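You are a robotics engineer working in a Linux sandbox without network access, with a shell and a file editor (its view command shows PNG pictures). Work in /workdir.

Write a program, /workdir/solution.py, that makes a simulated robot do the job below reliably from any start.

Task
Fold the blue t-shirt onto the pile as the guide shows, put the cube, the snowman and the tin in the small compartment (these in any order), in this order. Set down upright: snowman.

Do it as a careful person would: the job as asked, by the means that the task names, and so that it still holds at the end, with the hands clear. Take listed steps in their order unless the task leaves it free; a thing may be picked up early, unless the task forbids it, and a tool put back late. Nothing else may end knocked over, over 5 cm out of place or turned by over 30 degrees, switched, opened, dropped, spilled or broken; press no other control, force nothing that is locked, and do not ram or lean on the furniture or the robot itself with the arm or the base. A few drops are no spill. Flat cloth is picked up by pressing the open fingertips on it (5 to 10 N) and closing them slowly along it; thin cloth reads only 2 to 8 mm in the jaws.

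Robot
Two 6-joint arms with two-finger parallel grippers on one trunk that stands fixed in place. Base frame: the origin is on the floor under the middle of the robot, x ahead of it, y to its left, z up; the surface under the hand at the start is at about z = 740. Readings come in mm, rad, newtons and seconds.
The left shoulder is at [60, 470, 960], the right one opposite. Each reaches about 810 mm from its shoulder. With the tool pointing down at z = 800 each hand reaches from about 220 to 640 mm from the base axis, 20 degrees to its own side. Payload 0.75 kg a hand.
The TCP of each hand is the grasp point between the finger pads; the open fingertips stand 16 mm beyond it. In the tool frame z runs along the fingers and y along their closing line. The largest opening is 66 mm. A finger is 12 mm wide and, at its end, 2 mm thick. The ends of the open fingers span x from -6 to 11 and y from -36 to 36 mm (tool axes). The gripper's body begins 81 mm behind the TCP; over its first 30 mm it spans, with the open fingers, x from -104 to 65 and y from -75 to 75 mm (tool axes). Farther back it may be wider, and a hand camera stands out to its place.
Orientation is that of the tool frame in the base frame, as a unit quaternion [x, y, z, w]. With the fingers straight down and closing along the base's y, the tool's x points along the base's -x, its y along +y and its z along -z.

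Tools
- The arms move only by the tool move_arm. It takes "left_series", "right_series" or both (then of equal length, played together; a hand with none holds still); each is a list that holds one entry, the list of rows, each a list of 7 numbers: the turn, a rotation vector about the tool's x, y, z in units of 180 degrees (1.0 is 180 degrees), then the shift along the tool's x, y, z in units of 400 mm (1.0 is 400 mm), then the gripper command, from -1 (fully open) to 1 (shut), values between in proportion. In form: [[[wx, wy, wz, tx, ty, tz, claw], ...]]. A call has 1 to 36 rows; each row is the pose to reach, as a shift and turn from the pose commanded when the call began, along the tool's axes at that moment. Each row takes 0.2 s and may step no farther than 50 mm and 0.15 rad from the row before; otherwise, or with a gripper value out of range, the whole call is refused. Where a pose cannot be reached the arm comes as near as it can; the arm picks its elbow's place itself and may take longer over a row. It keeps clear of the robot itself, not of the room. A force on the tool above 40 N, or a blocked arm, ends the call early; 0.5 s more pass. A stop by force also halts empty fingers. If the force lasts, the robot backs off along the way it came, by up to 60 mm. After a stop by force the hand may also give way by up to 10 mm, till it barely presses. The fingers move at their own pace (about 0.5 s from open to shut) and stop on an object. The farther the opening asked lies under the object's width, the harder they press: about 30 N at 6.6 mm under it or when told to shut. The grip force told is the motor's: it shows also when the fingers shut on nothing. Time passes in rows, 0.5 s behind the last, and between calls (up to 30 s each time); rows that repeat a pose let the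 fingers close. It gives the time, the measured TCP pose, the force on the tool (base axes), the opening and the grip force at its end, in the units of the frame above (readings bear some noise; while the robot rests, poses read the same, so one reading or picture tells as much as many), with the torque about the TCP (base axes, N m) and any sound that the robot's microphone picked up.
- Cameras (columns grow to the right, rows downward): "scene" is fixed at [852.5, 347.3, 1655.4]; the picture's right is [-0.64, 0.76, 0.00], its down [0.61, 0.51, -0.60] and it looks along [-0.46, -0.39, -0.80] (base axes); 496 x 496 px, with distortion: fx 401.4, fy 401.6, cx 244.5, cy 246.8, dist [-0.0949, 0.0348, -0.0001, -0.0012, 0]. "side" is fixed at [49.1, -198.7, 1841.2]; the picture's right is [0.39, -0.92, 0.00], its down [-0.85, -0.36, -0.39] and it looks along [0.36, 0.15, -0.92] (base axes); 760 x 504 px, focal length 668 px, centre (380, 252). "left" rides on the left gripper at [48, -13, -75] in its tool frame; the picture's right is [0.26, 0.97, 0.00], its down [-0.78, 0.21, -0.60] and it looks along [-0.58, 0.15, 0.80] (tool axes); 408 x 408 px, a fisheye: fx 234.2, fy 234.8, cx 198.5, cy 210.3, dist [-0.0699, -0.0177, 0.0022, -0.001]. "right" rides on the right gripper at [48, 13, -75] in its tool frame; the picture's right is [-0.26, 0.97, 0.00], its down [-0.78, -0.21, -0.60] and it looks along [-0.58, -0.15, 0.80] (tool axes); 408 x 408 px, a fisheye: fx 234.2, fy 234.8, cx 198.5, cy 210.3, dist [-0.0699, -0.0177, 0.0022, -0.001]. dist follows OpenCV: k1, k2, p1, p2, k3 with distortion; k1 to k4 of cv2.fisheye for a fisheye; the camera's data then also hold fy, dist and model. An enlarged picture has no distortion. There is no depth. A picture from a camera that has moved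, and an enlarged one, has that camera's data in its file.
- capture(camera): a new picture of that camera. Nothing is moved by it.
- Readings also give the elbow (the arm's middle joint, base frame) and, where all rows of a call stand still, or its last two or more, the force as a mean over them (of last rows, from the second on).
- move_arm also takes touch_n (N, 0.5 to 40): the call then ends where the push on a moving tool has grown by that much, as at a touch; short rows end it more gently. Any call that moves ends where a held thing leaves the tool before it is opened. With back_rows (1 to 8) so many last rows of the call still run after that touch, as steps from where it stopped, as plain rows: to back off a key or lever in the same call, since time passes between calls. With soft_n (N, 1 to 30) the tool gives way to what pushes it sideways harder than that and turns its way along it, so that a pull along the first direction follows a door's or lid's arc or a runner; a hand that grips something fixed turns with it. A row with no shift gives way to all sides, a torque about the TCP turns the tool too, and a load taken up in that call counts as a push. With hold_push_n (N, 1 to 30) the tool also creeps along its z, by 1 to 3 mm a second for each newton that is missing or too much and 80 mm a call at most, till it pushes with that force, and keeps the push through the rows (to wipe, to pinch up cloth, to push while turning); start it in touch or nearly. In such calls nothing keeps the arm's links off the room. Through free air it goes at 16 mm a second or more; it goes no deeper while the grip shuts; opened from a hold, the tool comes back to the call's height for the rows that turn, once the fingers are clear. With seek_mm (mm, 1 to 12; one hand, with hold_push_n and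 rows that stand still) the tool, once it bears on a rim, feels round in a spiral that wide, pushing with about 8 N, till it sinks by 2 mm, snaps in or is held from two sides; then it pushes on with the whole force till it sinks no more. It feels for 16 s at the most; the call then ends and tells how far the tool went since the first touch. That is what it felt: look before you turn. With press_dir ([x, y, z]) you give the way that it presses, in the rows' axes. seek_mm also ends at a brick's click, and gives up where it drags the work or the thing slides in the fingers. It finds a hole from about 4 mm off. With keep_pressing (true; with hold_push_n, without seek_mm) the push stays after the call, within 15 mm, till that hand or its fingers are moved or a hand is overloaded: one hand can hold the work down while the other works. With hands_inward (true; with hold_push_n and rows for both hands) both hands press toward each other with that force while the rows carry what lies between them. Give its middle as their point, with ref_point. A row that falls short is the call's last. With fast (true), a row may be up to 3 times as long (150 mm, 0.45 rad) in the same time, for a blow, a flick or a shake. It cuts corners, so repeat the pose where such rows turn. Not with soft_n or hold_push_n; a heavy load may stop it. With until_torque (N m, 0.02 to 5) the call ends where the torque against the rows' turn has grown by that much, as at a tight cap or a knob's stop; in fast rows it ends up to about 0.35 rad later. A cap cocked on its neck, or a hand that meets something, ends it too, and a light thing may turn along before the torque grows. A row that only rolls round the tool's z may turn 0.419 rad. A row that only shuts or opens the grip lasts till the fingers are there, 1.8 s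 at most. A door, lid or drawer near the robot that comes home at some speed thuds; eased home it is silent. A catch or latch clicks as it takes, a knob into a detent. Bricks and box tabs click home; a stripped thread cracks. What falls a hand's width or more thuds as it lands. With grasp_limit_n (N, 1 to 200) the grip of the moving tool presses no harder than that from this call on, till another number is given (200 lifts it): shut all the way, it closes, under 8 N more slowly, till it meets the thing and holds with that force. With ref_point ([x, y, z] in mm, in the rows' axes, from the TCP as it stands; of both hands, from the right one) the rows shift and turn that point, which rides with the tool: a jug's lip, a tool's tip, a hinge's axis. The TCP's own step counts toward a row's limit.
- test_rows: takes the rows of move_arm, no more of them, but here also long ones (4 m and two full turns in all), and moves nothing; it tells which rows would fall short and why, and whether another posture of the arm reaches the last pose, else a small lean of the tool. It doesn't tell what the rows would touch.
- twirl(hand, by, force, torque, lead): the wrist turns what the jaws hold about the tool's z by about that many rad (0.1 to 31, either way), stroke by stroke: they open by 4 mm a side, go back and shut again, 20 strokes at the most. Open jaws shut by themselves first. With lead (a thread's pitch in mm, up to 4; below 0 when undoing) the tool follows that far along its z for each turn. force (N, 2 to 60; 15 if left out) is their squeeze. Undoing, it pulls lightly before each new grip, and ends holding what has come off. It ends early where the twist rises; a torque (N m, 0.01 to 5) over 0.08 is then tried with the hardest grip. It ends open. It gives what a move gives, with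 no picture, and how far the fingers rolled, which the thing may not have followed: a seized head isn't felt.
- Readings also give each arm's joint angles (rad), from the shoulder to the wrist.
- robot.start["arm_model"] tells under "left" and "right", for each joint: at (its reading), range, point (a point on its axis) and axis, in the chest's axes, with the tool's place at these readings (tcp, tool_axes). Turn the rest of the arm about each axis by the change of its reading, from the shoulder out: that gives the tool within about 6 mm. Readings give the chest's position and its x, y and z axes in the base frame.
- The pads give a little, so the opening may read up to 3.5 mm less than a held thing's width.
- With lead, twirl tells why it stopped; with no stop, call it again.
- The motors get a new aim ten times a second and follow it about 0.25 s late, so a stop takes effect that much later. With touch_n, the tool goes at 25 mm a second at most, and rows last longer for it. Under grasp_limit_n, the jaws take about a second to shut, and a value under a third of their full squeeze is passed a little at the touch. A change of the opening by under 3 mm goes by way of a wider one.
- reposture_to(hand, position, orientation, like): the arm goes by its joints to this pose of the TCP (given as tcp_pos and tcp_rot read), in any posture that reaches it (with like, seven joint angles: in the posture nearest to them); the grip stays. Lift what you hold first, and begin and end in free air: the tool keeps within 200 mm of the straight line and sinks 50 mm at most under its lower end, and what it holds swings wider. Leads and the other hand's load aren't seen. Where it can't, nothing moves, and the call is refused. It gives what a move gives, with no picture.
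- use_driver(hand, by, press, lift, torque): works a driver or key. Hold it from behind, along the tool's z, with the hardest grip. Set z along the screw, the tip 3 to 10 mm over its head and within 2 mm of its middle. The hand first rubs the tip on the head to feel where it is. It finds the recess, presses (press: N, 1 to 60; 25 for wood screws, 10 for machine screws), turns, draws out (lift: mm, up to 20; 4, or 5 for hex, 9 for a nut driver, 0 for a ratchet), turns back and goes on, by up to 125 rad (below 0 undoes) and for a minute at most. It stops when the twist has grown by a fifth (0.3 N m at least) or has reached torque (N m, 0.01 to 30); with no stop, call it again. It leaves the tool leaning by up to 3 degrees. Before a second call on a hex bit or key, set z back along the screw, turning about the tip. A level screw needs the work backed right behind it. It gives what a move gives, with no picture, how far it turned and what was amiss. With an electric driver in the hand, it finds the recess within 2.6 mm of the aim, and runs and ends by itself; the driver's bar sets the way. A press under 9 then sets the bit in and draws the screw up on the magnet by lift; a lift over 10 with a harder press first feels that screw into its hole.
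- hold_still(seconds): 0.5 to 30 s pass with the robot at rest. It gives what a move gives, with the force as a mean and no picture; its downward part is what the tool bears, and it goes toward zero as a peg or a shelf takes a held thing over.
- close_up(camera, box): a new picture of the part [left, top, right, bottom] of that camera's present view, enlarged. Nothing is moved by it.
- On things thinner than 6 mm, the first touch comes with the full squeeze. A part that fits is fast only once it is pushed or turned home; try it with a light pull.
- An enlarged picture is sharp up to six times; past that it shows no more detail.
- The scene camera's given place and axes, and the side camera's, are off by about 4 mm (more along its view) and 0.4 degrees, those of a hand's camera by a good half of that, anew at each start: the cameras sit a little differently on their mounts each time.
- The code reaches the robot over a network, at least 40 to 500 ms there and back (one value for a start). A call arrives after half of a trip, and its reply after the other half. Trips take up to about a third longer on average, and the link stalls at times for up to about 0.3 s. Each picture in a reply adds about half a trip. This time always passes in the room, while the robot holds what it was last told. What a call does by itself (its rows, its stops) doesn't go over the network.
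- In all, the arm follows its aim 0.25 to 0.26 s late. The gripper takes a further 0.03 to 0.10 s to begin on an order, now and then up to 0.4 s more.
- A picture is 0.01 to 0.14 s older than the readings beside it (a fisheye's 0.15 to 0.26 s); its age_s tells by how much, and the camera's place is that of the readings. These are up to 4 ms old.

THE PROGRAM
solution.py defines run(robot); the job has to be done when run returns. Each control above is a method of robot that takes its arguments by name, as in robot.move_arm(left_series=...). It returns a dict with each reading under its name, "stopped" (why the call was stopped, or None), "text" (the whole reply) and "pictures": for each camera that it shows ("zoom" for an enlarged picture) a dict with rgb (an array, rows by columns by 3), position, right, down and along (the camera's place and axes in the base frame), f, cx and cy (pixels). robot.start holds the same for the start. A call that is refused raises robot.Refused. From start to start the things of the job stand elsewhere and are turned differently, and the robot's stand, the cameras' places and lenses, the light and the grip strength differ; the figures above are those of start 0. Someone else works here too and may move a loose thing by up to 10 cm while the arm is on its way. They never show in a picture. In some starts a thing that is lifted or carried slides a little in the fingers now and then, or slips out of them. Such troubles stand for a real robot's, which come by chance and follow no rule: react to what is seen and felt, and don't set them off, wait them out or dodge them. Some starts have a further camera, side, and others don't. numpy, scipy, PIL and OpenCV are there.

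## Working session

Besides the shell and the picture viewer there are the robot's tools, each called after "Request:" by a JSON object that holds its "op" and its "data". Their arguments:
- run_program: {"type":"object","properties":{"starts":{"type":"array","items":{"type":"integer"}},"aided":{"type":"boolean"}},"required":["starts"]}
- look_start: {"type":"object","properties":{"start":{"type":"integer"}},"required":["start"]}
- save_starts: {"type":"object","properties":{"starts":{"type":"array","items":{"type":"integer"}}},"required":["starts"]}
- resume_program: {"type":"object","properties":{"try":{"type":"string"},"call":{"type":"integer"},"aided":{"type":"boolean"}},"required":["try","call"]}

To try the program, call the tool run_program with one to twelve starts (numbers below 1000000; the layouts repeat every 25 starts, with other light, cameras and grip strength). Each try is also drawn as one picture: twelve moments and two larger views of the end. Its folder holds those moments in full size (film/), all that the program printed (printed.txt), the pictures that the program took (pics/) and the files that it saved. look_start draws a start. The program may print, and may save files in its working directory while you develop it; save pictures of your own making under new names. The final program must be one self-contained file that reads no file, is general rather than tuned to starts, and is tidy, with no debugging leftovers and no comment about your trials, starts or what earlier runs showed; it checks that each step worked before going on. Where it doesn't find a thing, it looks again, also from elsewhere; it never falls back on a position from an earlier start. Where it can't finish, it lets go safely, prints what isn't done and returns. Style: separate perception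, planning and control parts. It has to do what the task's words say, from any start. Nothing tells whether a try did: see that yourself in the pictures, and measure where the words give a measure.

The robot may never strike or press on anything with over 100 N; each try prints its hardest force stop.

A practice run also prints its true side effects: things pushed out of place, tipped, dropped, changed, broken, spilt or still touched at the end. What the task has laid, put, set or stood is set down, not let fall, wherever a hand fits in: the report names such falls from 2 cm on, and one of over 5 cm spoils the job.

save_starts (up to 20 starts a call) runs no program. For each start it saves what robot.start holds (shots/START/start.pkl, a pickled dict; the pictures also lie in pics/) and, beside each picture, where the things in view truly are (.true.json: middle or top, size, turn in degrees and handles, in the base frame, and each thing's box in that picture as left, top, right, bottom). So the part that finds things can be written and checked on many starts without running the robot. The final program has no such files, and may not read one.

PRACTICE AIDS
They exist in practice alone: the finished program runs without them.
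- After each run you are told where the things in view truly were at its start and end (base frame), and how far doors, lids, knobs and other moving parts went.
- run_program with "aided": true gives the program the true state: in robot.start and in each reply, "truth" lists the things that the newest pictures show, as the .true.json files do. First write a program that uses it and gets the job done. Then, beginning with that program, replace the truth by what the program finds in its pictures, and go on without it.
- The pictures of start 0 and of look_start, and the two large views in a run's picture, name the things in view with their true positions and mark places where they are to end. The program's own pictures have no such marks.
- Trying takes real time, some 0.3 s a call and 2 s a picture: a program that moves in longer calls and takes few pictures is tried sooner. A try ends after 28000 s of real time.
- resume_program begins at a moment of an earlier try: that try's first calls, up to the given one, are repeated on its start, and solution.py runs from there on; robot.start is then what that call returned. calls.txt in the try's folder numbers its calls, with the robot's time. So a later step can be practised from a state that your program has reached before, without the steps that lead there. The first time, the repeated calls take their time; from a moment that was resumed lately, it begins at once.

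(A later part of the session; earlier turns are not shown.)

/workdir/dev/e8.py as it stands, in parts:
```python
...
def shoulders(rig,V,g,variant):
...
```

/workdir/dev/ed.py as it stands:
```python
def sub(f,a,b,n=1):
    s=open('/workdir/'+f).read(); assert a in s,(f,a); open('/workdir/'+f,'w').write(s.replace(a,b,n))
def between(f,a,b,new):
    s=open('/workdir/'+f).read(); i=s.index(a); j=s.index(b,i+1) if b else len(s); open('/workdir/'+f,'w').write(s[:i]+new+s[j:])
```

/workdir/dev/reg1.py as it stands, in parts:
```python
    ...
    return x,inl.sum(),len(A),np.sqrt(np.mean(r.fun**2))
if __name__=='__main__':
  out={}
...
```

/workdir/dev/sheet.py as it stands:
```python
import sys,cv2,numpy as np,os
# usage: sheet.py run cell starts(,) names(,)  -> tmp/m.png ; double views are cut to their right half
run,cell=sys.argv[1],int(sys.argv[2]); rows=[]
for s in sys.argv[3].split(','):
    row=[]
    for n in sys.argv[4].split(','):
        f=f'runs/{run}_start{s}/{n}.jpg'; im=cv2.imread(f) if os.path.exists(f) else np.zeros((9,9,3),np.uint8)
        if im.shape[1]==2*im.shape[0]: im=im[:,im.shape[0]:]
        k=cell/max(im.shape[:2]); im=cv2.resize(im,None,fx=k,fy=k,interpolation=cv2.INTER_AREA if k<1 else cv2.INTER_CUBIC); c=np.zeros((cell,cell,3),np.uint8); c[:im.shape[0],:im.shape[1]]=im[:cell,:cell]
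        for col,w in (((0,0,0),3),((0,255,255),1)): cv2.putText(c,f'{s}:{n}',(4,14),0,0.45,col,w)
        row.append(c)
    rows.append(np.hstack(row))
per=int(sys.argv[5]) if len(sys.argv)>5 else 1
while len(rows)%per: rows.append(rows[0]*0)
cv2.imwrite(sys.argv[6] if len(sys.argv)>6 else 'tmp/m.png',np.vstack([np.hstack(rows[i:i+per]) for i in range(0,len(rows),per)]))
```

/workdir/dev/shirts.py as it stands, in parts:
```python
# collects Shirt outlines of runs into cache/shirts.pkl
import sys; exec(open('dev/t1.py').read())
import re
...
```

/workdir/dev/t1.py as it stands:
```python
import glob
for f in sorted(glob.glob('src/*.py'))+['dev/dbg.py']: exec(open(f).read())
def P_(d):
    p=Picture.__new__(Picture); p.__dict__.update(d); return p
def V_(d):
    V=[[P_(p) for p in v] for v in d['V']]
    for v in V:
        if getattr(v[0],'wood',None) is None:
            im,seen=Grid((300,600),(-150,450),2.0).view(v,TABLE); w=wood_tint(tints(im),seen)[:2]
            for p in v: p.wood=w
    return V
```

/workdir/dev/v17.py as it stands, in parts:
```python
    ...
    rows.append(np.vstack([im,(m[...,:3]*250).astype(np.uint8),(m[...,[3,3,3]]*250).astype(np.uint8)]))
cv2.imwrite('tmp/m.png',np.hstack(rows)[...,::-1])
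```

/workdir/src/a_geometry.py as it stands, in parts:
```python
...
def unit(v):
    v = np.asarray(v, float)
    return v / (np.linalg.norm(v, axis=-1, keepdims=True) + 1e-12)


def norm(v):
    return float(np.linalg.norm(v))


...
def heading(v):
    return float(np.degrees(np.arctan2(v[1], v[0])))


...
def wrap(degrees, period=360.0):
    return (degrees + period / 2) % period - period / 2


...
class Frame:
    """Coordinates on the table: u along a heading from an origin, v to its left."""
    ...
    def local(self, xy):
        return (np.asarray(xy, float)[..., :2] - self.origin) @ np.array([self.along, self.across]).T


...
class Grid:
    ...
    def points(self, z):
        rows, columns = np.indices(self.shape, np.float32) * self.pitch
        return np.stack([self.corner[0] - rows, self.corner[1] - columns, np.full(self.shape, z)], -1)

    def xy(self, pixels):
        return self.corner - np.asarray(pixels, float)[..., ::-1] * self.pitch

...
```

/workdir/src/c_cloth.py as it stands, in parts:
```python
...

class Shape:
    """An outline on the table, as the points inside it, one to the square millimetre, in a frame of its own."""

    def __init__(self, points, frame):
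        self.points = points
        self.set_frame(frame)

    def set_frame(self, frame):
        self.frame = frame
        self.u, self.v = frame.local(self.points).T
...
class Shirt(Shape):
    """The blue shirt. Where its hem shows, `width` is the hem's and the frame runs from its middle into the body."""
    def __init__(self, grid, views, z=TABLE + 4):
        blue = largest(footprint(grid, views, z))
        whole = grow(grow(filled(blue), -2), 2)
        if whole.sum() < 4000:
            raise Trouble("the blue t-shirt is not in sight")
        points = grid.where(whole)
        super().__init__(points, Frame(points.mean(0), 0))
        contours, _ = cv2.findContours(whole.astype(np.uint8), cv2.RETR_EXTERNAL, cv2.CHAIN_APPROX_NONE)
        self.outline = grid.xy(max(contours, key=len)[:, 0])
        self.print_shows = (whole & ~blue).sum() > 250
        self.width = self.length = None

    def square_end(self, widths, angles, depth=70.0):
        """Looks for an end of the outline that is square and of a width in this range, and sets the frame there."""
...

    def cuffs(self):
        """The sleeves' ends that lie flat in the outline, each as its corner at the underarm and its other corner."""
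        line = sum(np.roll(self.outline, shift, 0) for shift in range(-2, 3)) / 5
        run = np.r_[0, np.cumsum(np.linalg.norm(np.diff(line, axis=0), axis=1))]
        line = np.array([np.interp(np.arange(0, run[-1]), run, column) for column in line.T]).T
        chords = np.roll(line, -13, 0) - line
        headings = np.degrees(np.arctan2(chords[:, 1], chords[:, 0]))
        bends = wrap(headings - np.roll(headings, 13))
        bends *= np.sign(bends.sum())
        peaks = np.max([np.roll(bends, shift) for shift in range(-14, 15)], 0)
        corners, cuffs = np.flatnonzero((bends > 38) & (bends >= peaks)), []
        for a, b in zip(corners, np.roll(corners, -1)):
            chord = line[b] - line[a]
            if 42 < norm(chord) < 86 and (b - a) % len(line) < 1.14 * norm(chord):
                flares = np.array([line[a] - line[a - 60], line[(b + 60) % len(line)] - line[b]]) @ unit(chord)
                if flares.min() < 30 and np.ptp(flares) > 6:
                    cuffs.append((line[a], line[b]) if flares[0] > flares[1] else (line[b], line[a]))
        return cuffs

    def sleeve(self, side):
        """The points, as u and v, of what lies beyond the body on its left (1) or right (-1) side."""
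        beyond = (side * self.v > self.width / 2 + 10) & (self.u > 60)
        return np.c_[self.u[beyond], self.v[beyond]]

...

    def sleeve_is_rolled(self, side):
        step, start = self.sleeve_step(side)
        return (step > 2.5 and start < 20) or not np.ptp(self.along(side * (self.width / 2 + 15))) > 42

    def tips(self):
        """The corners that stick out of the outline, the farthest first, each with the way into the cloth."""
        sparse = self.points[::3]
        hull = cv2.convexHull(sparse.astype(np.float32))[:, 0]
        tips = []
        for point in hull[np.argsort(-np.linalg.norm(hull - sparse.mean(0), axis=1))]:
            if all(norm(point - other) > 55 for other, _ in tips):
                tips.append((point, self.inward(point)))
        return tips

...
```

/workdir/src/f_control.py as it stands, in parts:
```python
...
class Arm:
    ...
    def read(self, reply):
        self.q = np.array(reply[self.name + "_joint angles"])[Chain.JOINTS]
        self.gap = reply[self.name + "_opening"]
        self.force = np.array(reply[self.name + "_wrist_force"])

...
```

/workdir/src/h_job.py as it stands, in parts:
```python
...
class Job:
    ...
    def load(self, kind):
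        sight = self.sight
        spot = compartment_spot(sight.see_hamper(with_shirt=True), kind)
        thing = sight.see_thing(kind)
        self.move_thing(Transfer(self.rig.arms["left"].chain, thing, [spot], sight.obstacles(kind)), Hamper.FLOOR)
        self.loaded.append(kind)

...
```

```bash
cd /workdir && cat dev/ed.py; cat > /tmp/e.py <<'E'
exec(open('dev/ed.py').read())
f='src/c_cloth.py'
sub(f,'''        self.outline = grid.xy(max(contours, key=len)[:, 0])
''','''        self.outline = evenly(grid.xy(max(contours, key=len)[:, 0]))
''')
sub(f,'''class Shape:
''','''def evenly(outline):
    """An outline smoothed, running anticlockwise, with one point to the millimetre."""
    line = sum(np.roll(outline, shift, 0) for shift in range(-2, 3)) / 5
    line = line if cv2.contourArea(line.astype(np.float32), True) > 0 else line[::-1]
    run = np.r_[0, np.cumsum(np.linalg.norm(np.diff(line, axis=0), axis=1))]
    return np.array([np.interp(np.arange(0, run[-1]), run, column) for column in line.T]).T


class Shape:
''')
between(f,'    def cuffs(self):','    def sleeve(self, side):','''    def on_outline(self, *indices):
        return self.outline[np.array(indices) % len(self.outline)]

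    def corners(self, least):
        """The indices where the outline has a corner that points outward, by at least so many degrees."""
        chords = np.roll(self.outline, -13, 0) - self.outline
        headings = np.degrees(np.arctan2(chords[:, 1], chords[:, 0]))
        bends = wrap(headings - np.roll(headings, 13))
        peaks = np.max([np.roll(bends, shift) for shift in range(-14, 15)], 0)
        corners = np.flatnonzero((bends > least) & (bends >= peaks))
        return zip(corners, np.r_[corners[1:], corners[:1] + len(bends)])

    def cuffs(self):
        """The sleeves' ends that lie flat in the outline, each as its corner at the underarm and its other corner."""
        cuffs = []
        for a, b in self.corners(38):
            before, first, second, after = self.on_outline(a - 60, a, b, b + 60)
            if 42 < norm(second - first) < 86 and b - a < 1.14 * norm(second - first):
                flares = np.array([first - before, after - second]) @ unit(second - first)
                if flares.min() < 30 and np.ptp(flares) > 6:
                    cuffs.append((first, second) if flares[0] > flares[1] else (second, first))
        return cuffs

    def collar(self):
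        """The indices of the collar's two tips, where the outline shows it between long, sloping shoulders."""
        for a, b in self.corners(25):
            first, second = self.on_outline(a, b)
            frame = Frame((first + second) / 2, heading(second - first) - 90)
            dips = -frame.local(self.on_outline(*range(a, b)))[:, 0]
            tops = [frame.local(self.on_outline(*(tip + side * np.array([0, 60, 122])))) * (-1, side)
                    for tip, side in ((a, -1), (b, 1))]
            slopes = [90 - heading(run) for top in tops for run in np.diff(top, axis=0)]
            hollow = 6 < dips.max() < 26 and dips.mean() > 0.52 * dips.max()
            if 60 < norm(second - first) < 100 and hollow and 0 < min(slopes) and max(slopes) < 65:
                return a, b
        return None

''')
between(f,'    def sleeve_is_rolled(self, side):','    def tips(self):','')
E
python3 /tmp/e.py; cat > dev/v18.py <<'E'
import sys; exec(open('dev/t1.py').read())
D=pickle.load(open('cache/shirts.pkl','rb'))
def mk(d):
    s=Shirt.__new__(Shirt); Shape.__init__(s,d['points'].astype(float),Frame(d['points'].mean(0),0)); s.outline=evenly(d['outline']); s.print_shows=d['print_shows']; s.width=s.length=None; return s
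if __name__=='__main__':
  cells=[]
  for key,d in D.items():
    if key[0] not in sys.argv[1].split(',') or len(d['points'])<44000: continue
    s=mk(d); hem=s.square_end((222,278),range(0,360,2))
    if hem and s.length>318 and min(len(s.sleeve(i)) for i in (1,-1))>2600: continue
    if np.ptp(s.points[:,1])<260: continue
    im=np.full((170,170,3),235,np.uint8); px=lambda p:tuple(int(v) for v in (85-p[1]*0.31,85-(p[0]-440)*0.31))
    cv2.fillPoly(im,[np.array([px(p) for p in s.outline])],(200,160,110) if not s.print_shows else (170,200,170))
    for lo,up in s.cuffs(): cv2.circle(im,px(lo),3,(0,140,0),-1); cv2.circle(im,px(up),3,(0,140,0),1)
    c=s.collar()
    if c:
        for p in s.on_outline(c[0],c[1],c[0]-112,c[1]+112): cv2.circle(im,px(p),3,(0,0,255),-1)
    cv2.drawMarker(im,px(d['truth']['neck']),(0,0,0),cv2.MARKER_TILTED_CROSS,6)
    cv2.putText(im,f"{key[0][1:]}:{key[1]}:{key[2][3:]} {'H%d'%s.frame.angle if hem else ''}",(2,10),0,0.38,(0,0,0),1); cells.append(im)
  while len(cells)%10: cells.append(cells[0]*0)
  cv2.imwrite('tmp/m.png',np.vstack([np.hstack(cells[i:i+10]) for i in range(0,len(cells),10)]))
E
python3 dev/v18.py 018,012,013
```

```text
def sub(f,a,b,n=1):
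    s=open('/workdir/'+f).read(); assert a in s,(f,a); open('/workdir/'+f,'w').write(s.replace(a,b,n))
def between(f,a,b,new):
    s=open('/workdir/'+f).read(); i=s.index(a); j=s.index(b,i+1) if b else len(s); open('/workdir/'+f,'w').write(s[:i]+new+s[j:])
```

View /workdir/tmp/m.png

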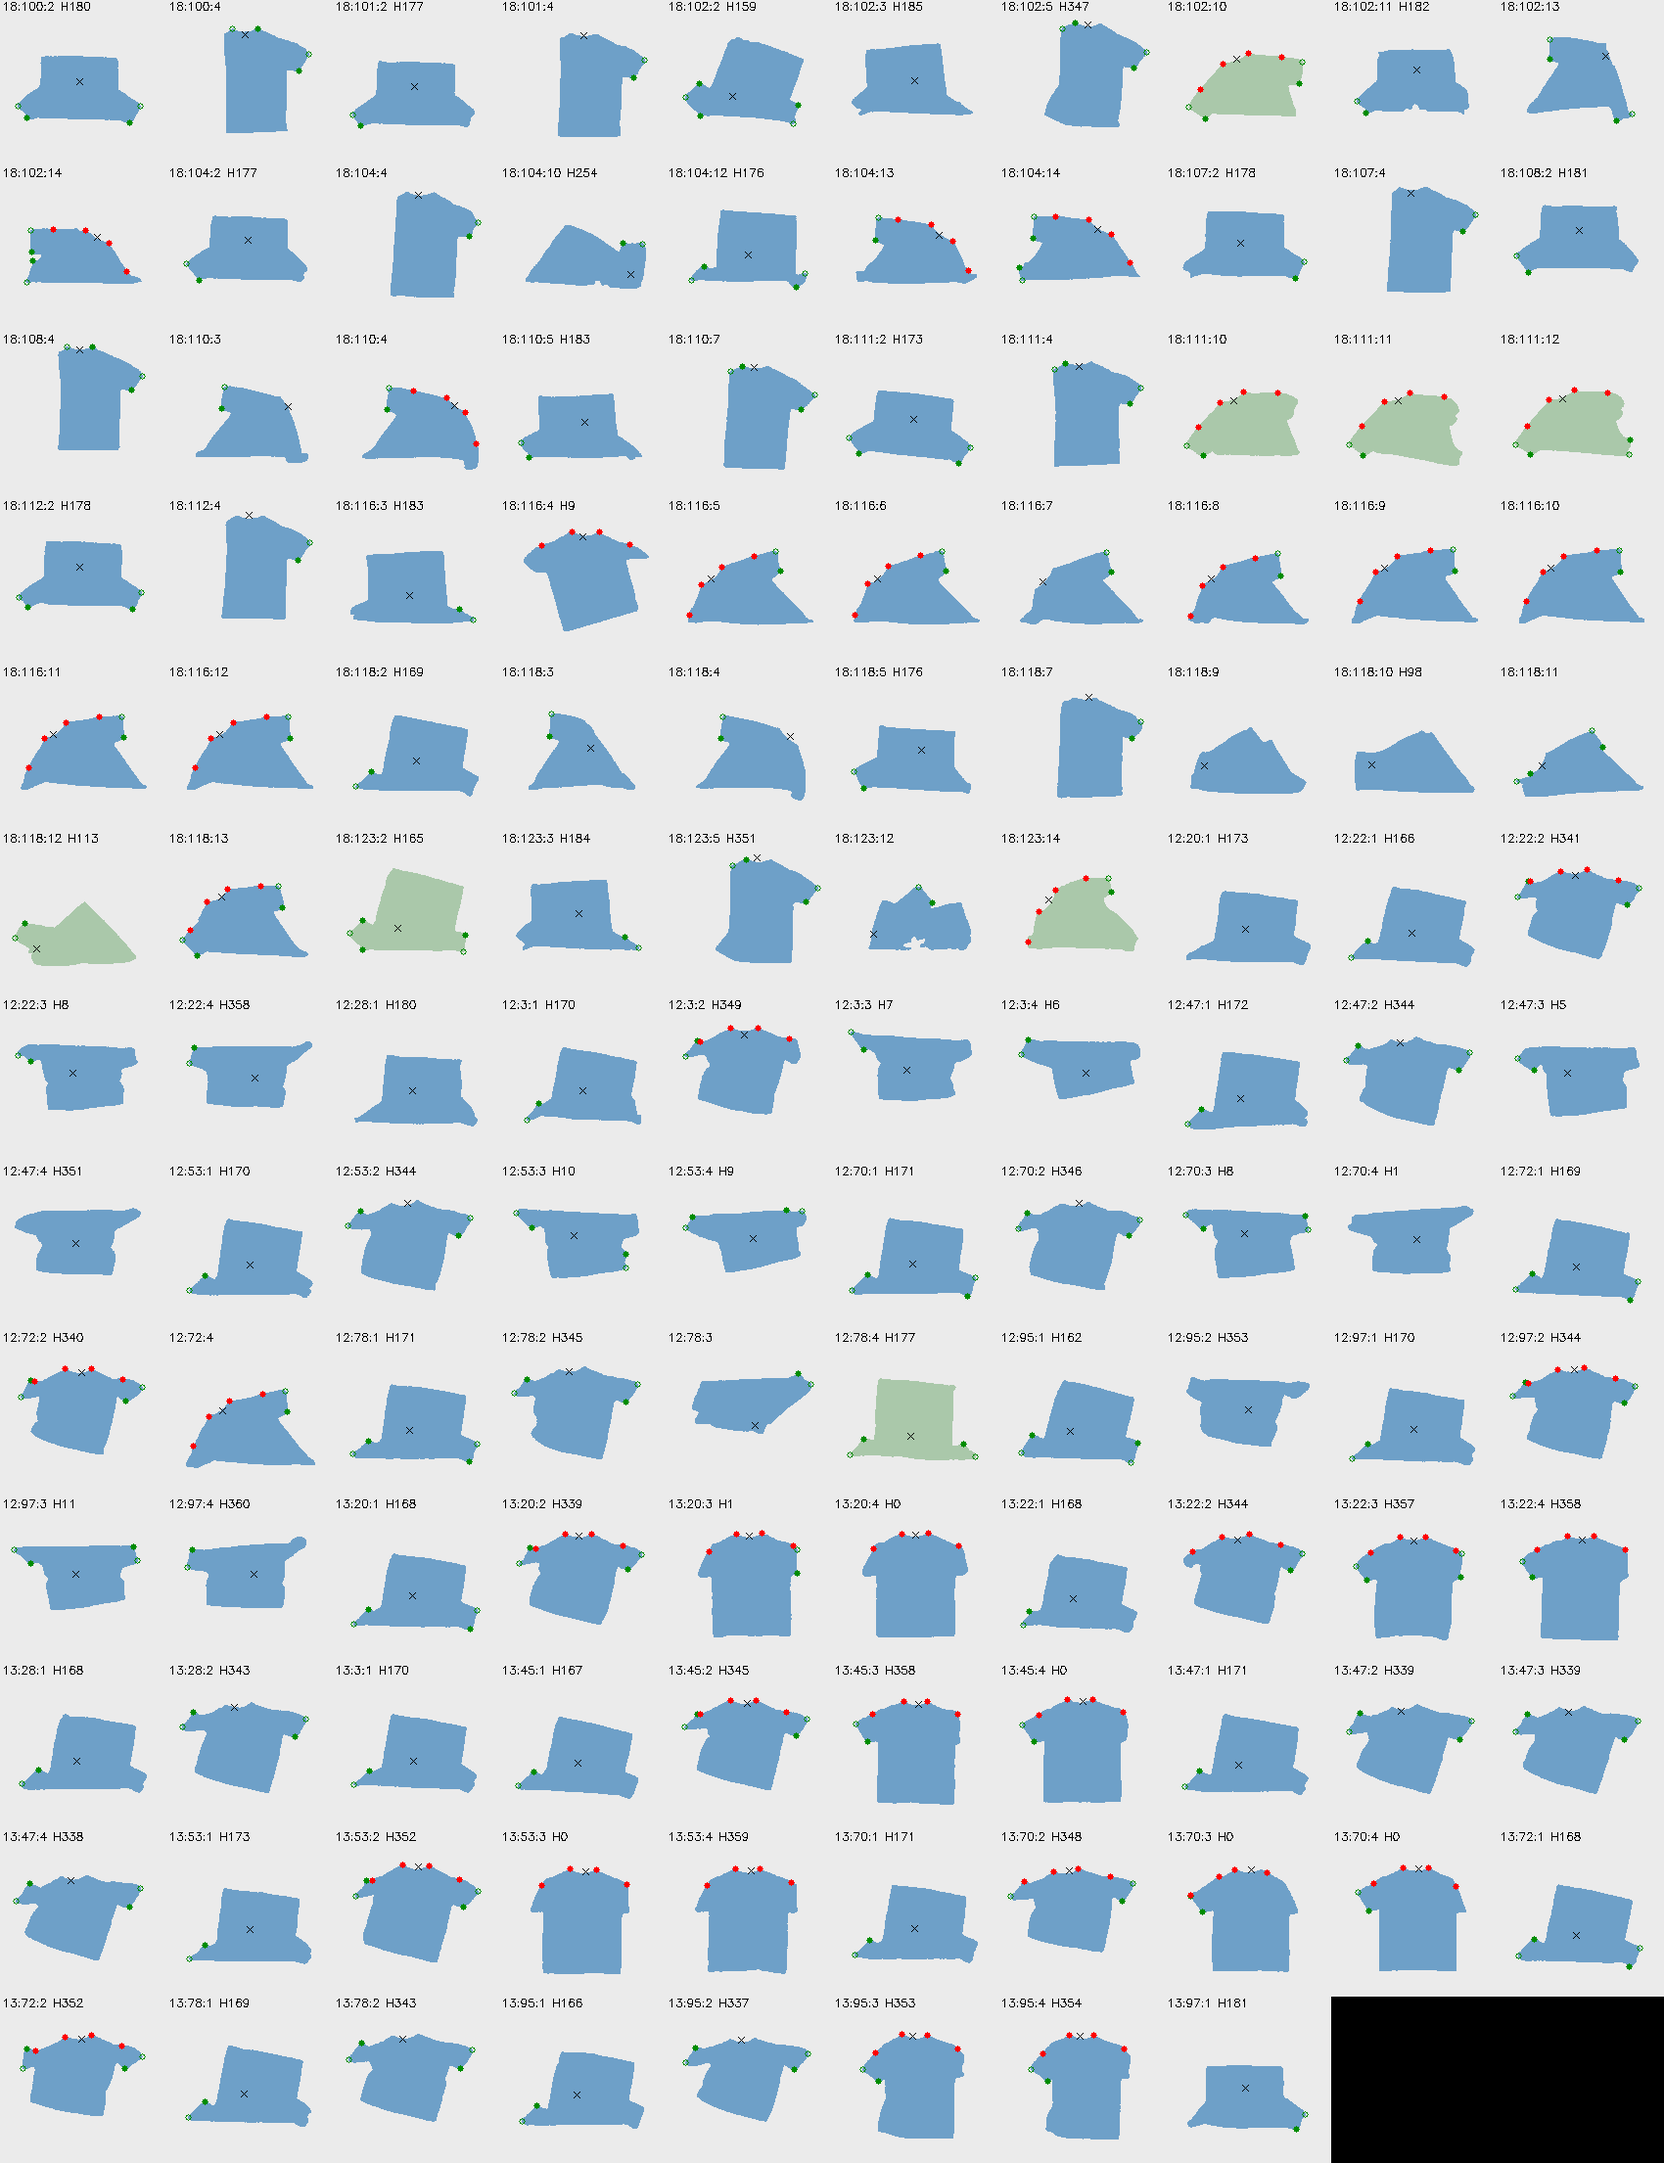

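```bash
cd /workdir && python3 dev/sheet.py 014 200 3,20,22,28,45,47,53,70,72,78,95,97 top1,top2,top3,top4 2 tmp/m.png;  python3 dev/sheet.py 015 200 3,20,22,28,45,47,53,70,72,78,95,97 top1,top2,top3,top4 2 tmp/m2.png; sed -n 1,31p dev/e14.py | cut -c1-240
```

```text
def by_sleeves(rig,shirt,near,y0,tag,variant):
    tips=shirt.tips(); c=shirt.points.mean(0); tip,inw=max(tips,key=lambda t:norm(t[0]-c)-0.25*(t[0]-c)[1]); x=near+150
    if len(shirt.points)>55000: tip,inw=max(tips,key=lambda t:-0.8*t[0][0]-t[0][1] if t[0][1]<shirt.points[:,1].min()+55 else -1e9)
    L,R=rig.arms['left'],rig.arms['right']
    rig.move(left=Step([330,380+y0,1000],tool(-30,30)))
    if not pinch(rig,dict(right=Grip(tip+15*inw,heading(inw)+90,46,30)),hover=45): return let_go(rig,dict(right=[60*UP]))
    rig.glide(right=[(R.position+90*UP,yaw_of(R.rotation)),([x,y0,1050],50),([x-20,y0+130,1190],60),([x-20,y0+170,1080],60),([x,y0+50,1030],55),([x,y0-230,950],35)])
    c=np.array([x,y0+40.]); V=look_down(rig,c,170,330,('left',),1); s=Shirt(Grid.around(c,170),V); tip=s.points[s.points[:,1].argmax()]; inw=s.inward(tip)
    pinch(rig,dict(left=Grip(tip+13*inw,heading(inw)+90,36,45))); hang_and_lay(rig,near,y0,variant)
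def hang_and_lay(rig,near,y0,pull):
    L,R=rig.arms['left'],rig.arms['right']; span=min(norm(L.position-R.position)+30,310)
    rig.glide(lean=15,left=[(L.position+60*UP,yaw_of(L.rotation)),([near+270,y0+span/2,1040],-60)],right=[(R.position+40*UP,35),([near+270,y0-span/2,1040],60)])
    span=stretch(rig,430)
    rig.glide(lean=15,**abreast(rig,[(near+320,y0,990),(near+180,y0,830),(near+50,y0,756)],span))
    if pull is not None:
        p=L.position; y=yaw_of(L.rotation); d=np.array([*pull,0.])
        rig.glide(speed=130,lean=15,left=[(p+0.25*d+30*UP,y),(p+0.7*d+25*UP,y+20),(p+d-4*UP,y+35)])
    let_go(rig,{h:[(0,SIDE[h]*15,60)] for h in HANDS},35)
def sleeve_profile(shirt,side):
    edge=shirt.width/2; vs=np.arange(edge+7,edge+62,2.); us=np.array([shirt.along(side*v)[0] for v in vs]); ok=~np.isnan(us); vs,us=vs[ok],us[ok]
    rise=np.maximum.accumulate(us)-us; k=rise.argmax(); notch=us[:k+1].argmax()
    return rise[k],vs[notch]-edge,shirt.frame.world(us[k],side*vs[k])
def retake(rig,shirt,near,y0):
    grips={}; F=shirt.frame
    for side in (1,-1):
        hand='left' if side*F.across[1]>0 else 'right'; rise,notch,apex=sleeve_profile(shirt,side)
        if rise>2.5: grips[hand]=Grip.on_edge(apex,shirt.inward(apex),15,slack=15)
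        else:
            sl=shirt.sleeve(side); tip=F.world(*sl[(sl[:,0]+0.7*side*sl[:,1]).argmax()]); inw=shirt.inward(tip); grips[hand]=Grip(tip+13*inw,heading(inw)+90,36,45)
    if not pinch(rig,grips): return let_go(rig,{h:[60*UP] for h in HANDS})
    hang_and_lay(rig,near,y0,None)
```

View /workdir/tmp/m.png

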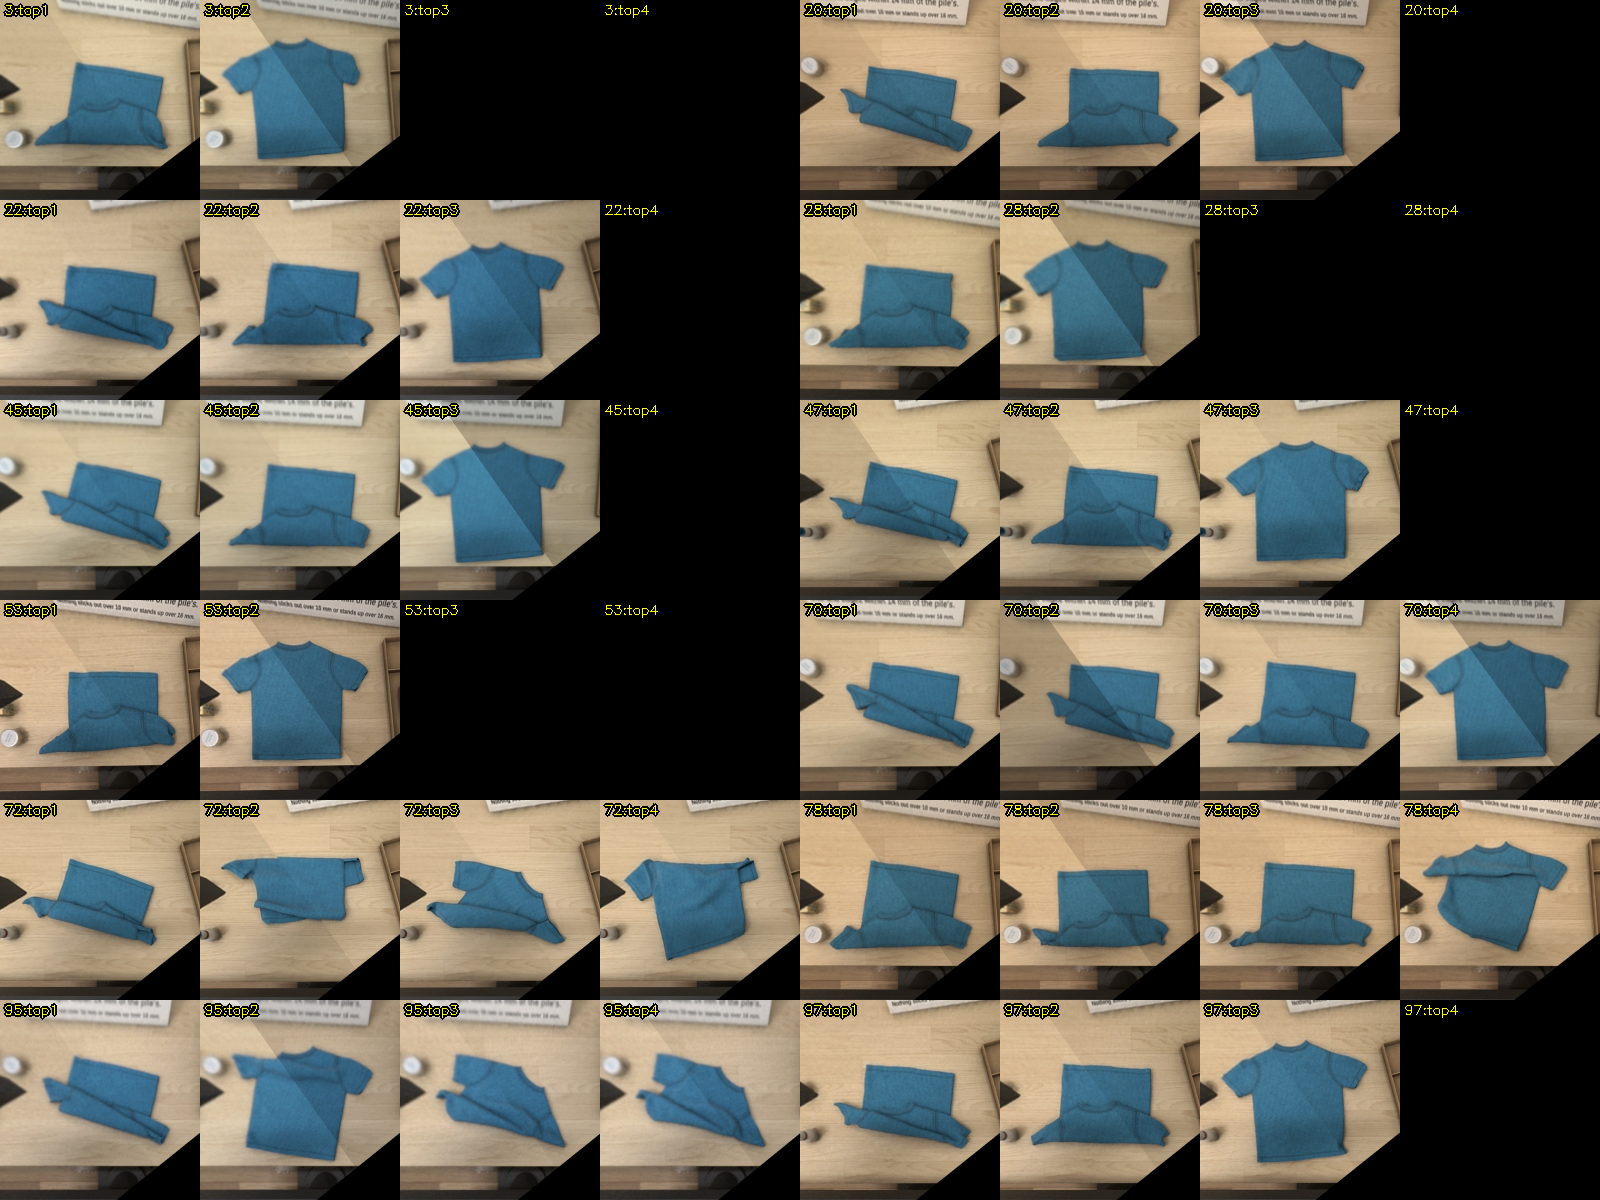

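View /workdir/tmp/m2.png

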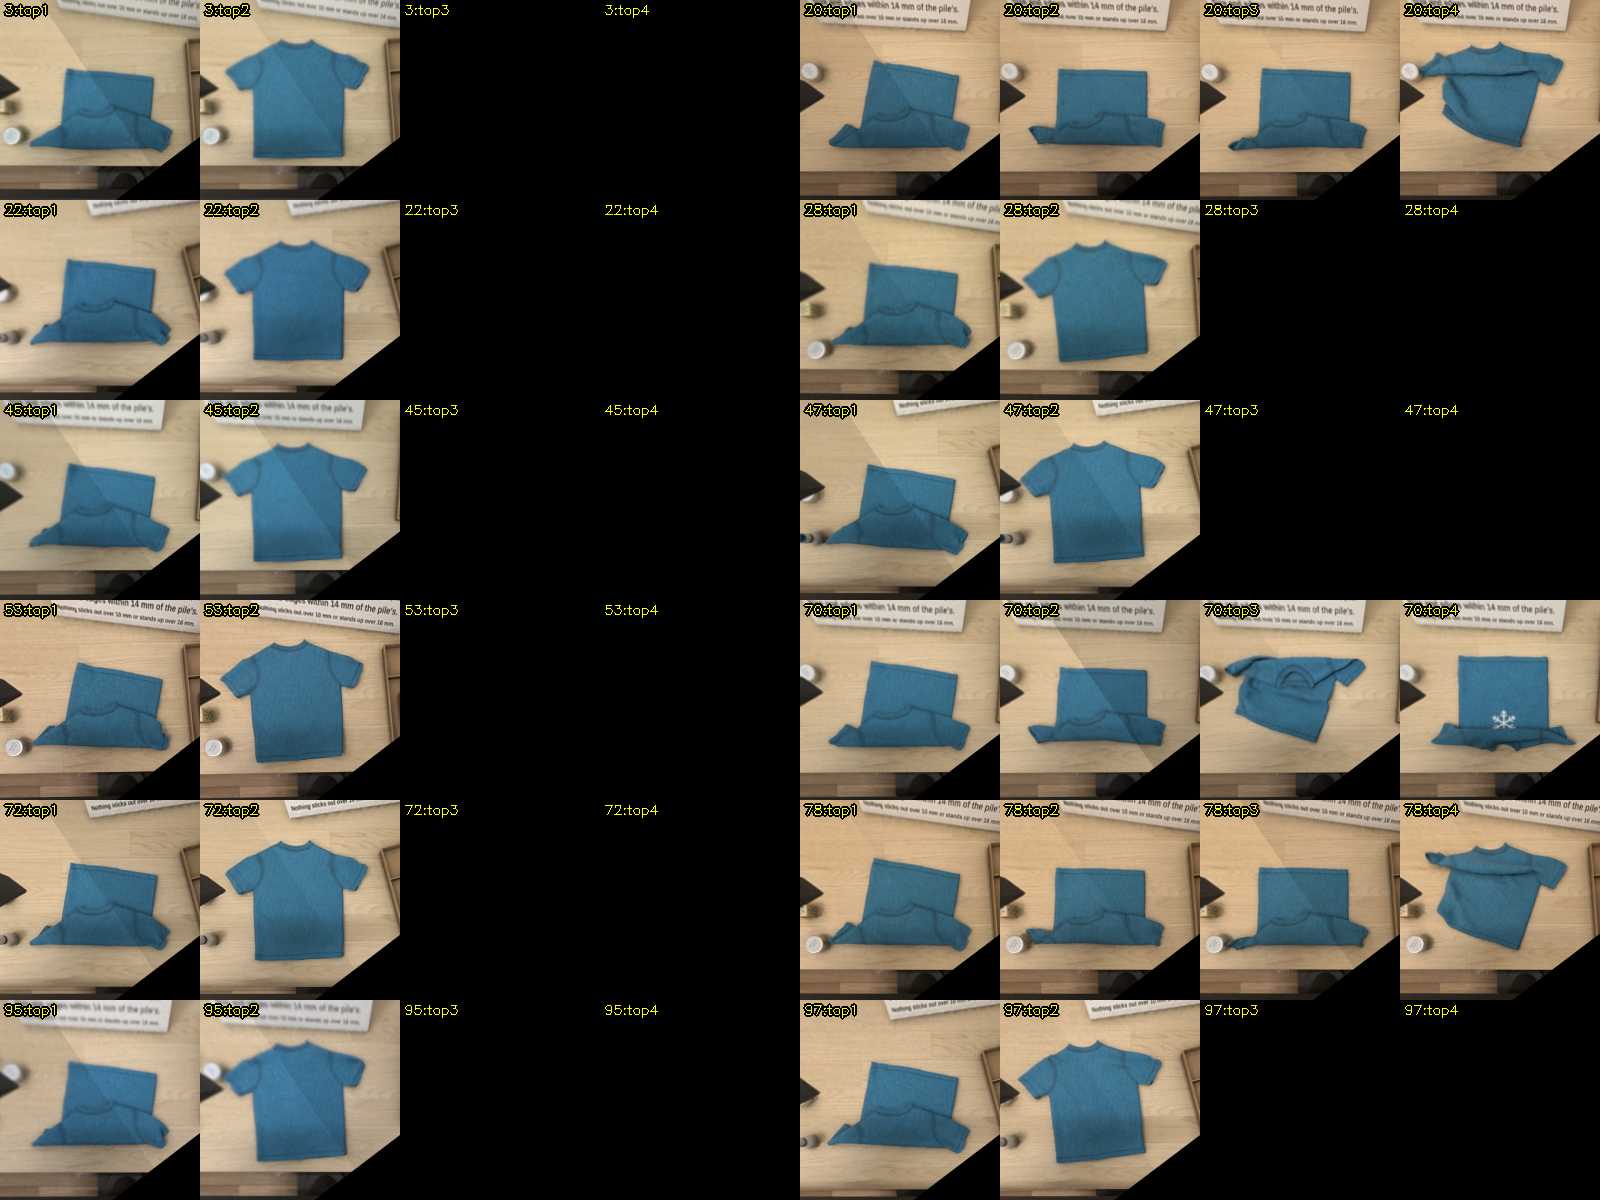

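```bash
cd /workdir && cat > dev/p18.py <<'E'
import sys; sys.argv=[sys.argv[0]]+sys.argv[1:]; __name__='x'; exec(open('dev/v18.py').read())
cells=[]
for key,d in D.items():
    if key[0] not in sys.argv[1].split(','): continue
    s=mk(d); w,l=np.ptp(s.points[:,1]),np.ptp(s.points[:,0])
    if not (w<235 and l>300): continue
    im=np.full((400,260,3),255,np.uint8); c=np.array([s.points[:,0].min(),np.median(s.points[:,1])]); px=lambda p:(int(130-(p[1]-c[1])),int(360-(p[0]-c[0])))
    for v in (-80,80): cv2.line(im,(130+v,0),(130+v,400),(200,200,200),1)
    cv2.polylines(im,[np.array([px(p) for p in s.outline])],True,(200,100,0),1)
    k2=(key[0],key[1],'top%d'%(int(key[2][3:])+1))
    if k2 in D: cv2.polylines(im,[np.array([px(p) for p in mk(D[k2]).outline])],True,(0,0,220),1)
    cv2.putText(im,' '.join(key),(2,12),0,0.45,(0,0,0),1); cells.append(im)
while len(cells)%6: cells.append(cells[0]*0)
cv2.imwrite('tmp/m.png',np.vstack([np.hstack(cells[i:i+6]) for i in range(0,len(cells),6)]))
E
python3 dev/p18.py 018; grep -B6 -A1 "lost its hold" runs/018_start118/log.txt | cut -c1-330; sed -n 372,381p runs/018_start118/calls.txt
```

```text
[342 t=630.0 real=2819] stretch 313
[350 t=639.0 real=2849] top6 look42 area=85789 hem=[[293, -141, 742], [283, 109, 751]] sl=[[529, 177, 755], [535, -200, 752]] neck=[606, -23, 743] open=0.91 top=762.0
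hem ([281, -9, 0, 248, 324], [4143, 3612], np.False_)
[353 t=646.7 real=2862] pinch yaw-0/lean22 | l aim=[504, 159, 742] d=[4.7, 6.6, 0.2] rot=[0.5, -0.2, 0.4] F=[-5, 4, 7] gap=1.6 q=[26, 48, 78, 29, 47, 12]
[361 t=655.4 real=2901] top7 look43 area=68520 hem=[[293, -141, 742], [281, 50, 749]] sl=[[542, -45, 761], [534, -200, 752]] neck=[610, -25, 743] open=0.73 top=764.0
[364 t=662.6 real=2916] pinch yaw-0/lean22 | r aim=[496, -168, 742] d=[1.4, -7.0, -1.3] rot=[-0.7, 0.0, -0.1] F=[-5, -4, 5] gap=0.9 q=[25, 44, 85, 29, 44, 6]
!! play: Halted('the right hand lost its hold')
[366 t=666.4 real=2942] free_hands
372 676.7 s move_arm
373 677.8 s hold_still
374 678.0 s close_up
375 679.6 s move_arm
376 680.7 s hold_still
377 680.8 s close_up
378 682.9 s move_arm
379 684.0 s hold_still
380 684.1 s close_up
381 687.7 s move_arm
```

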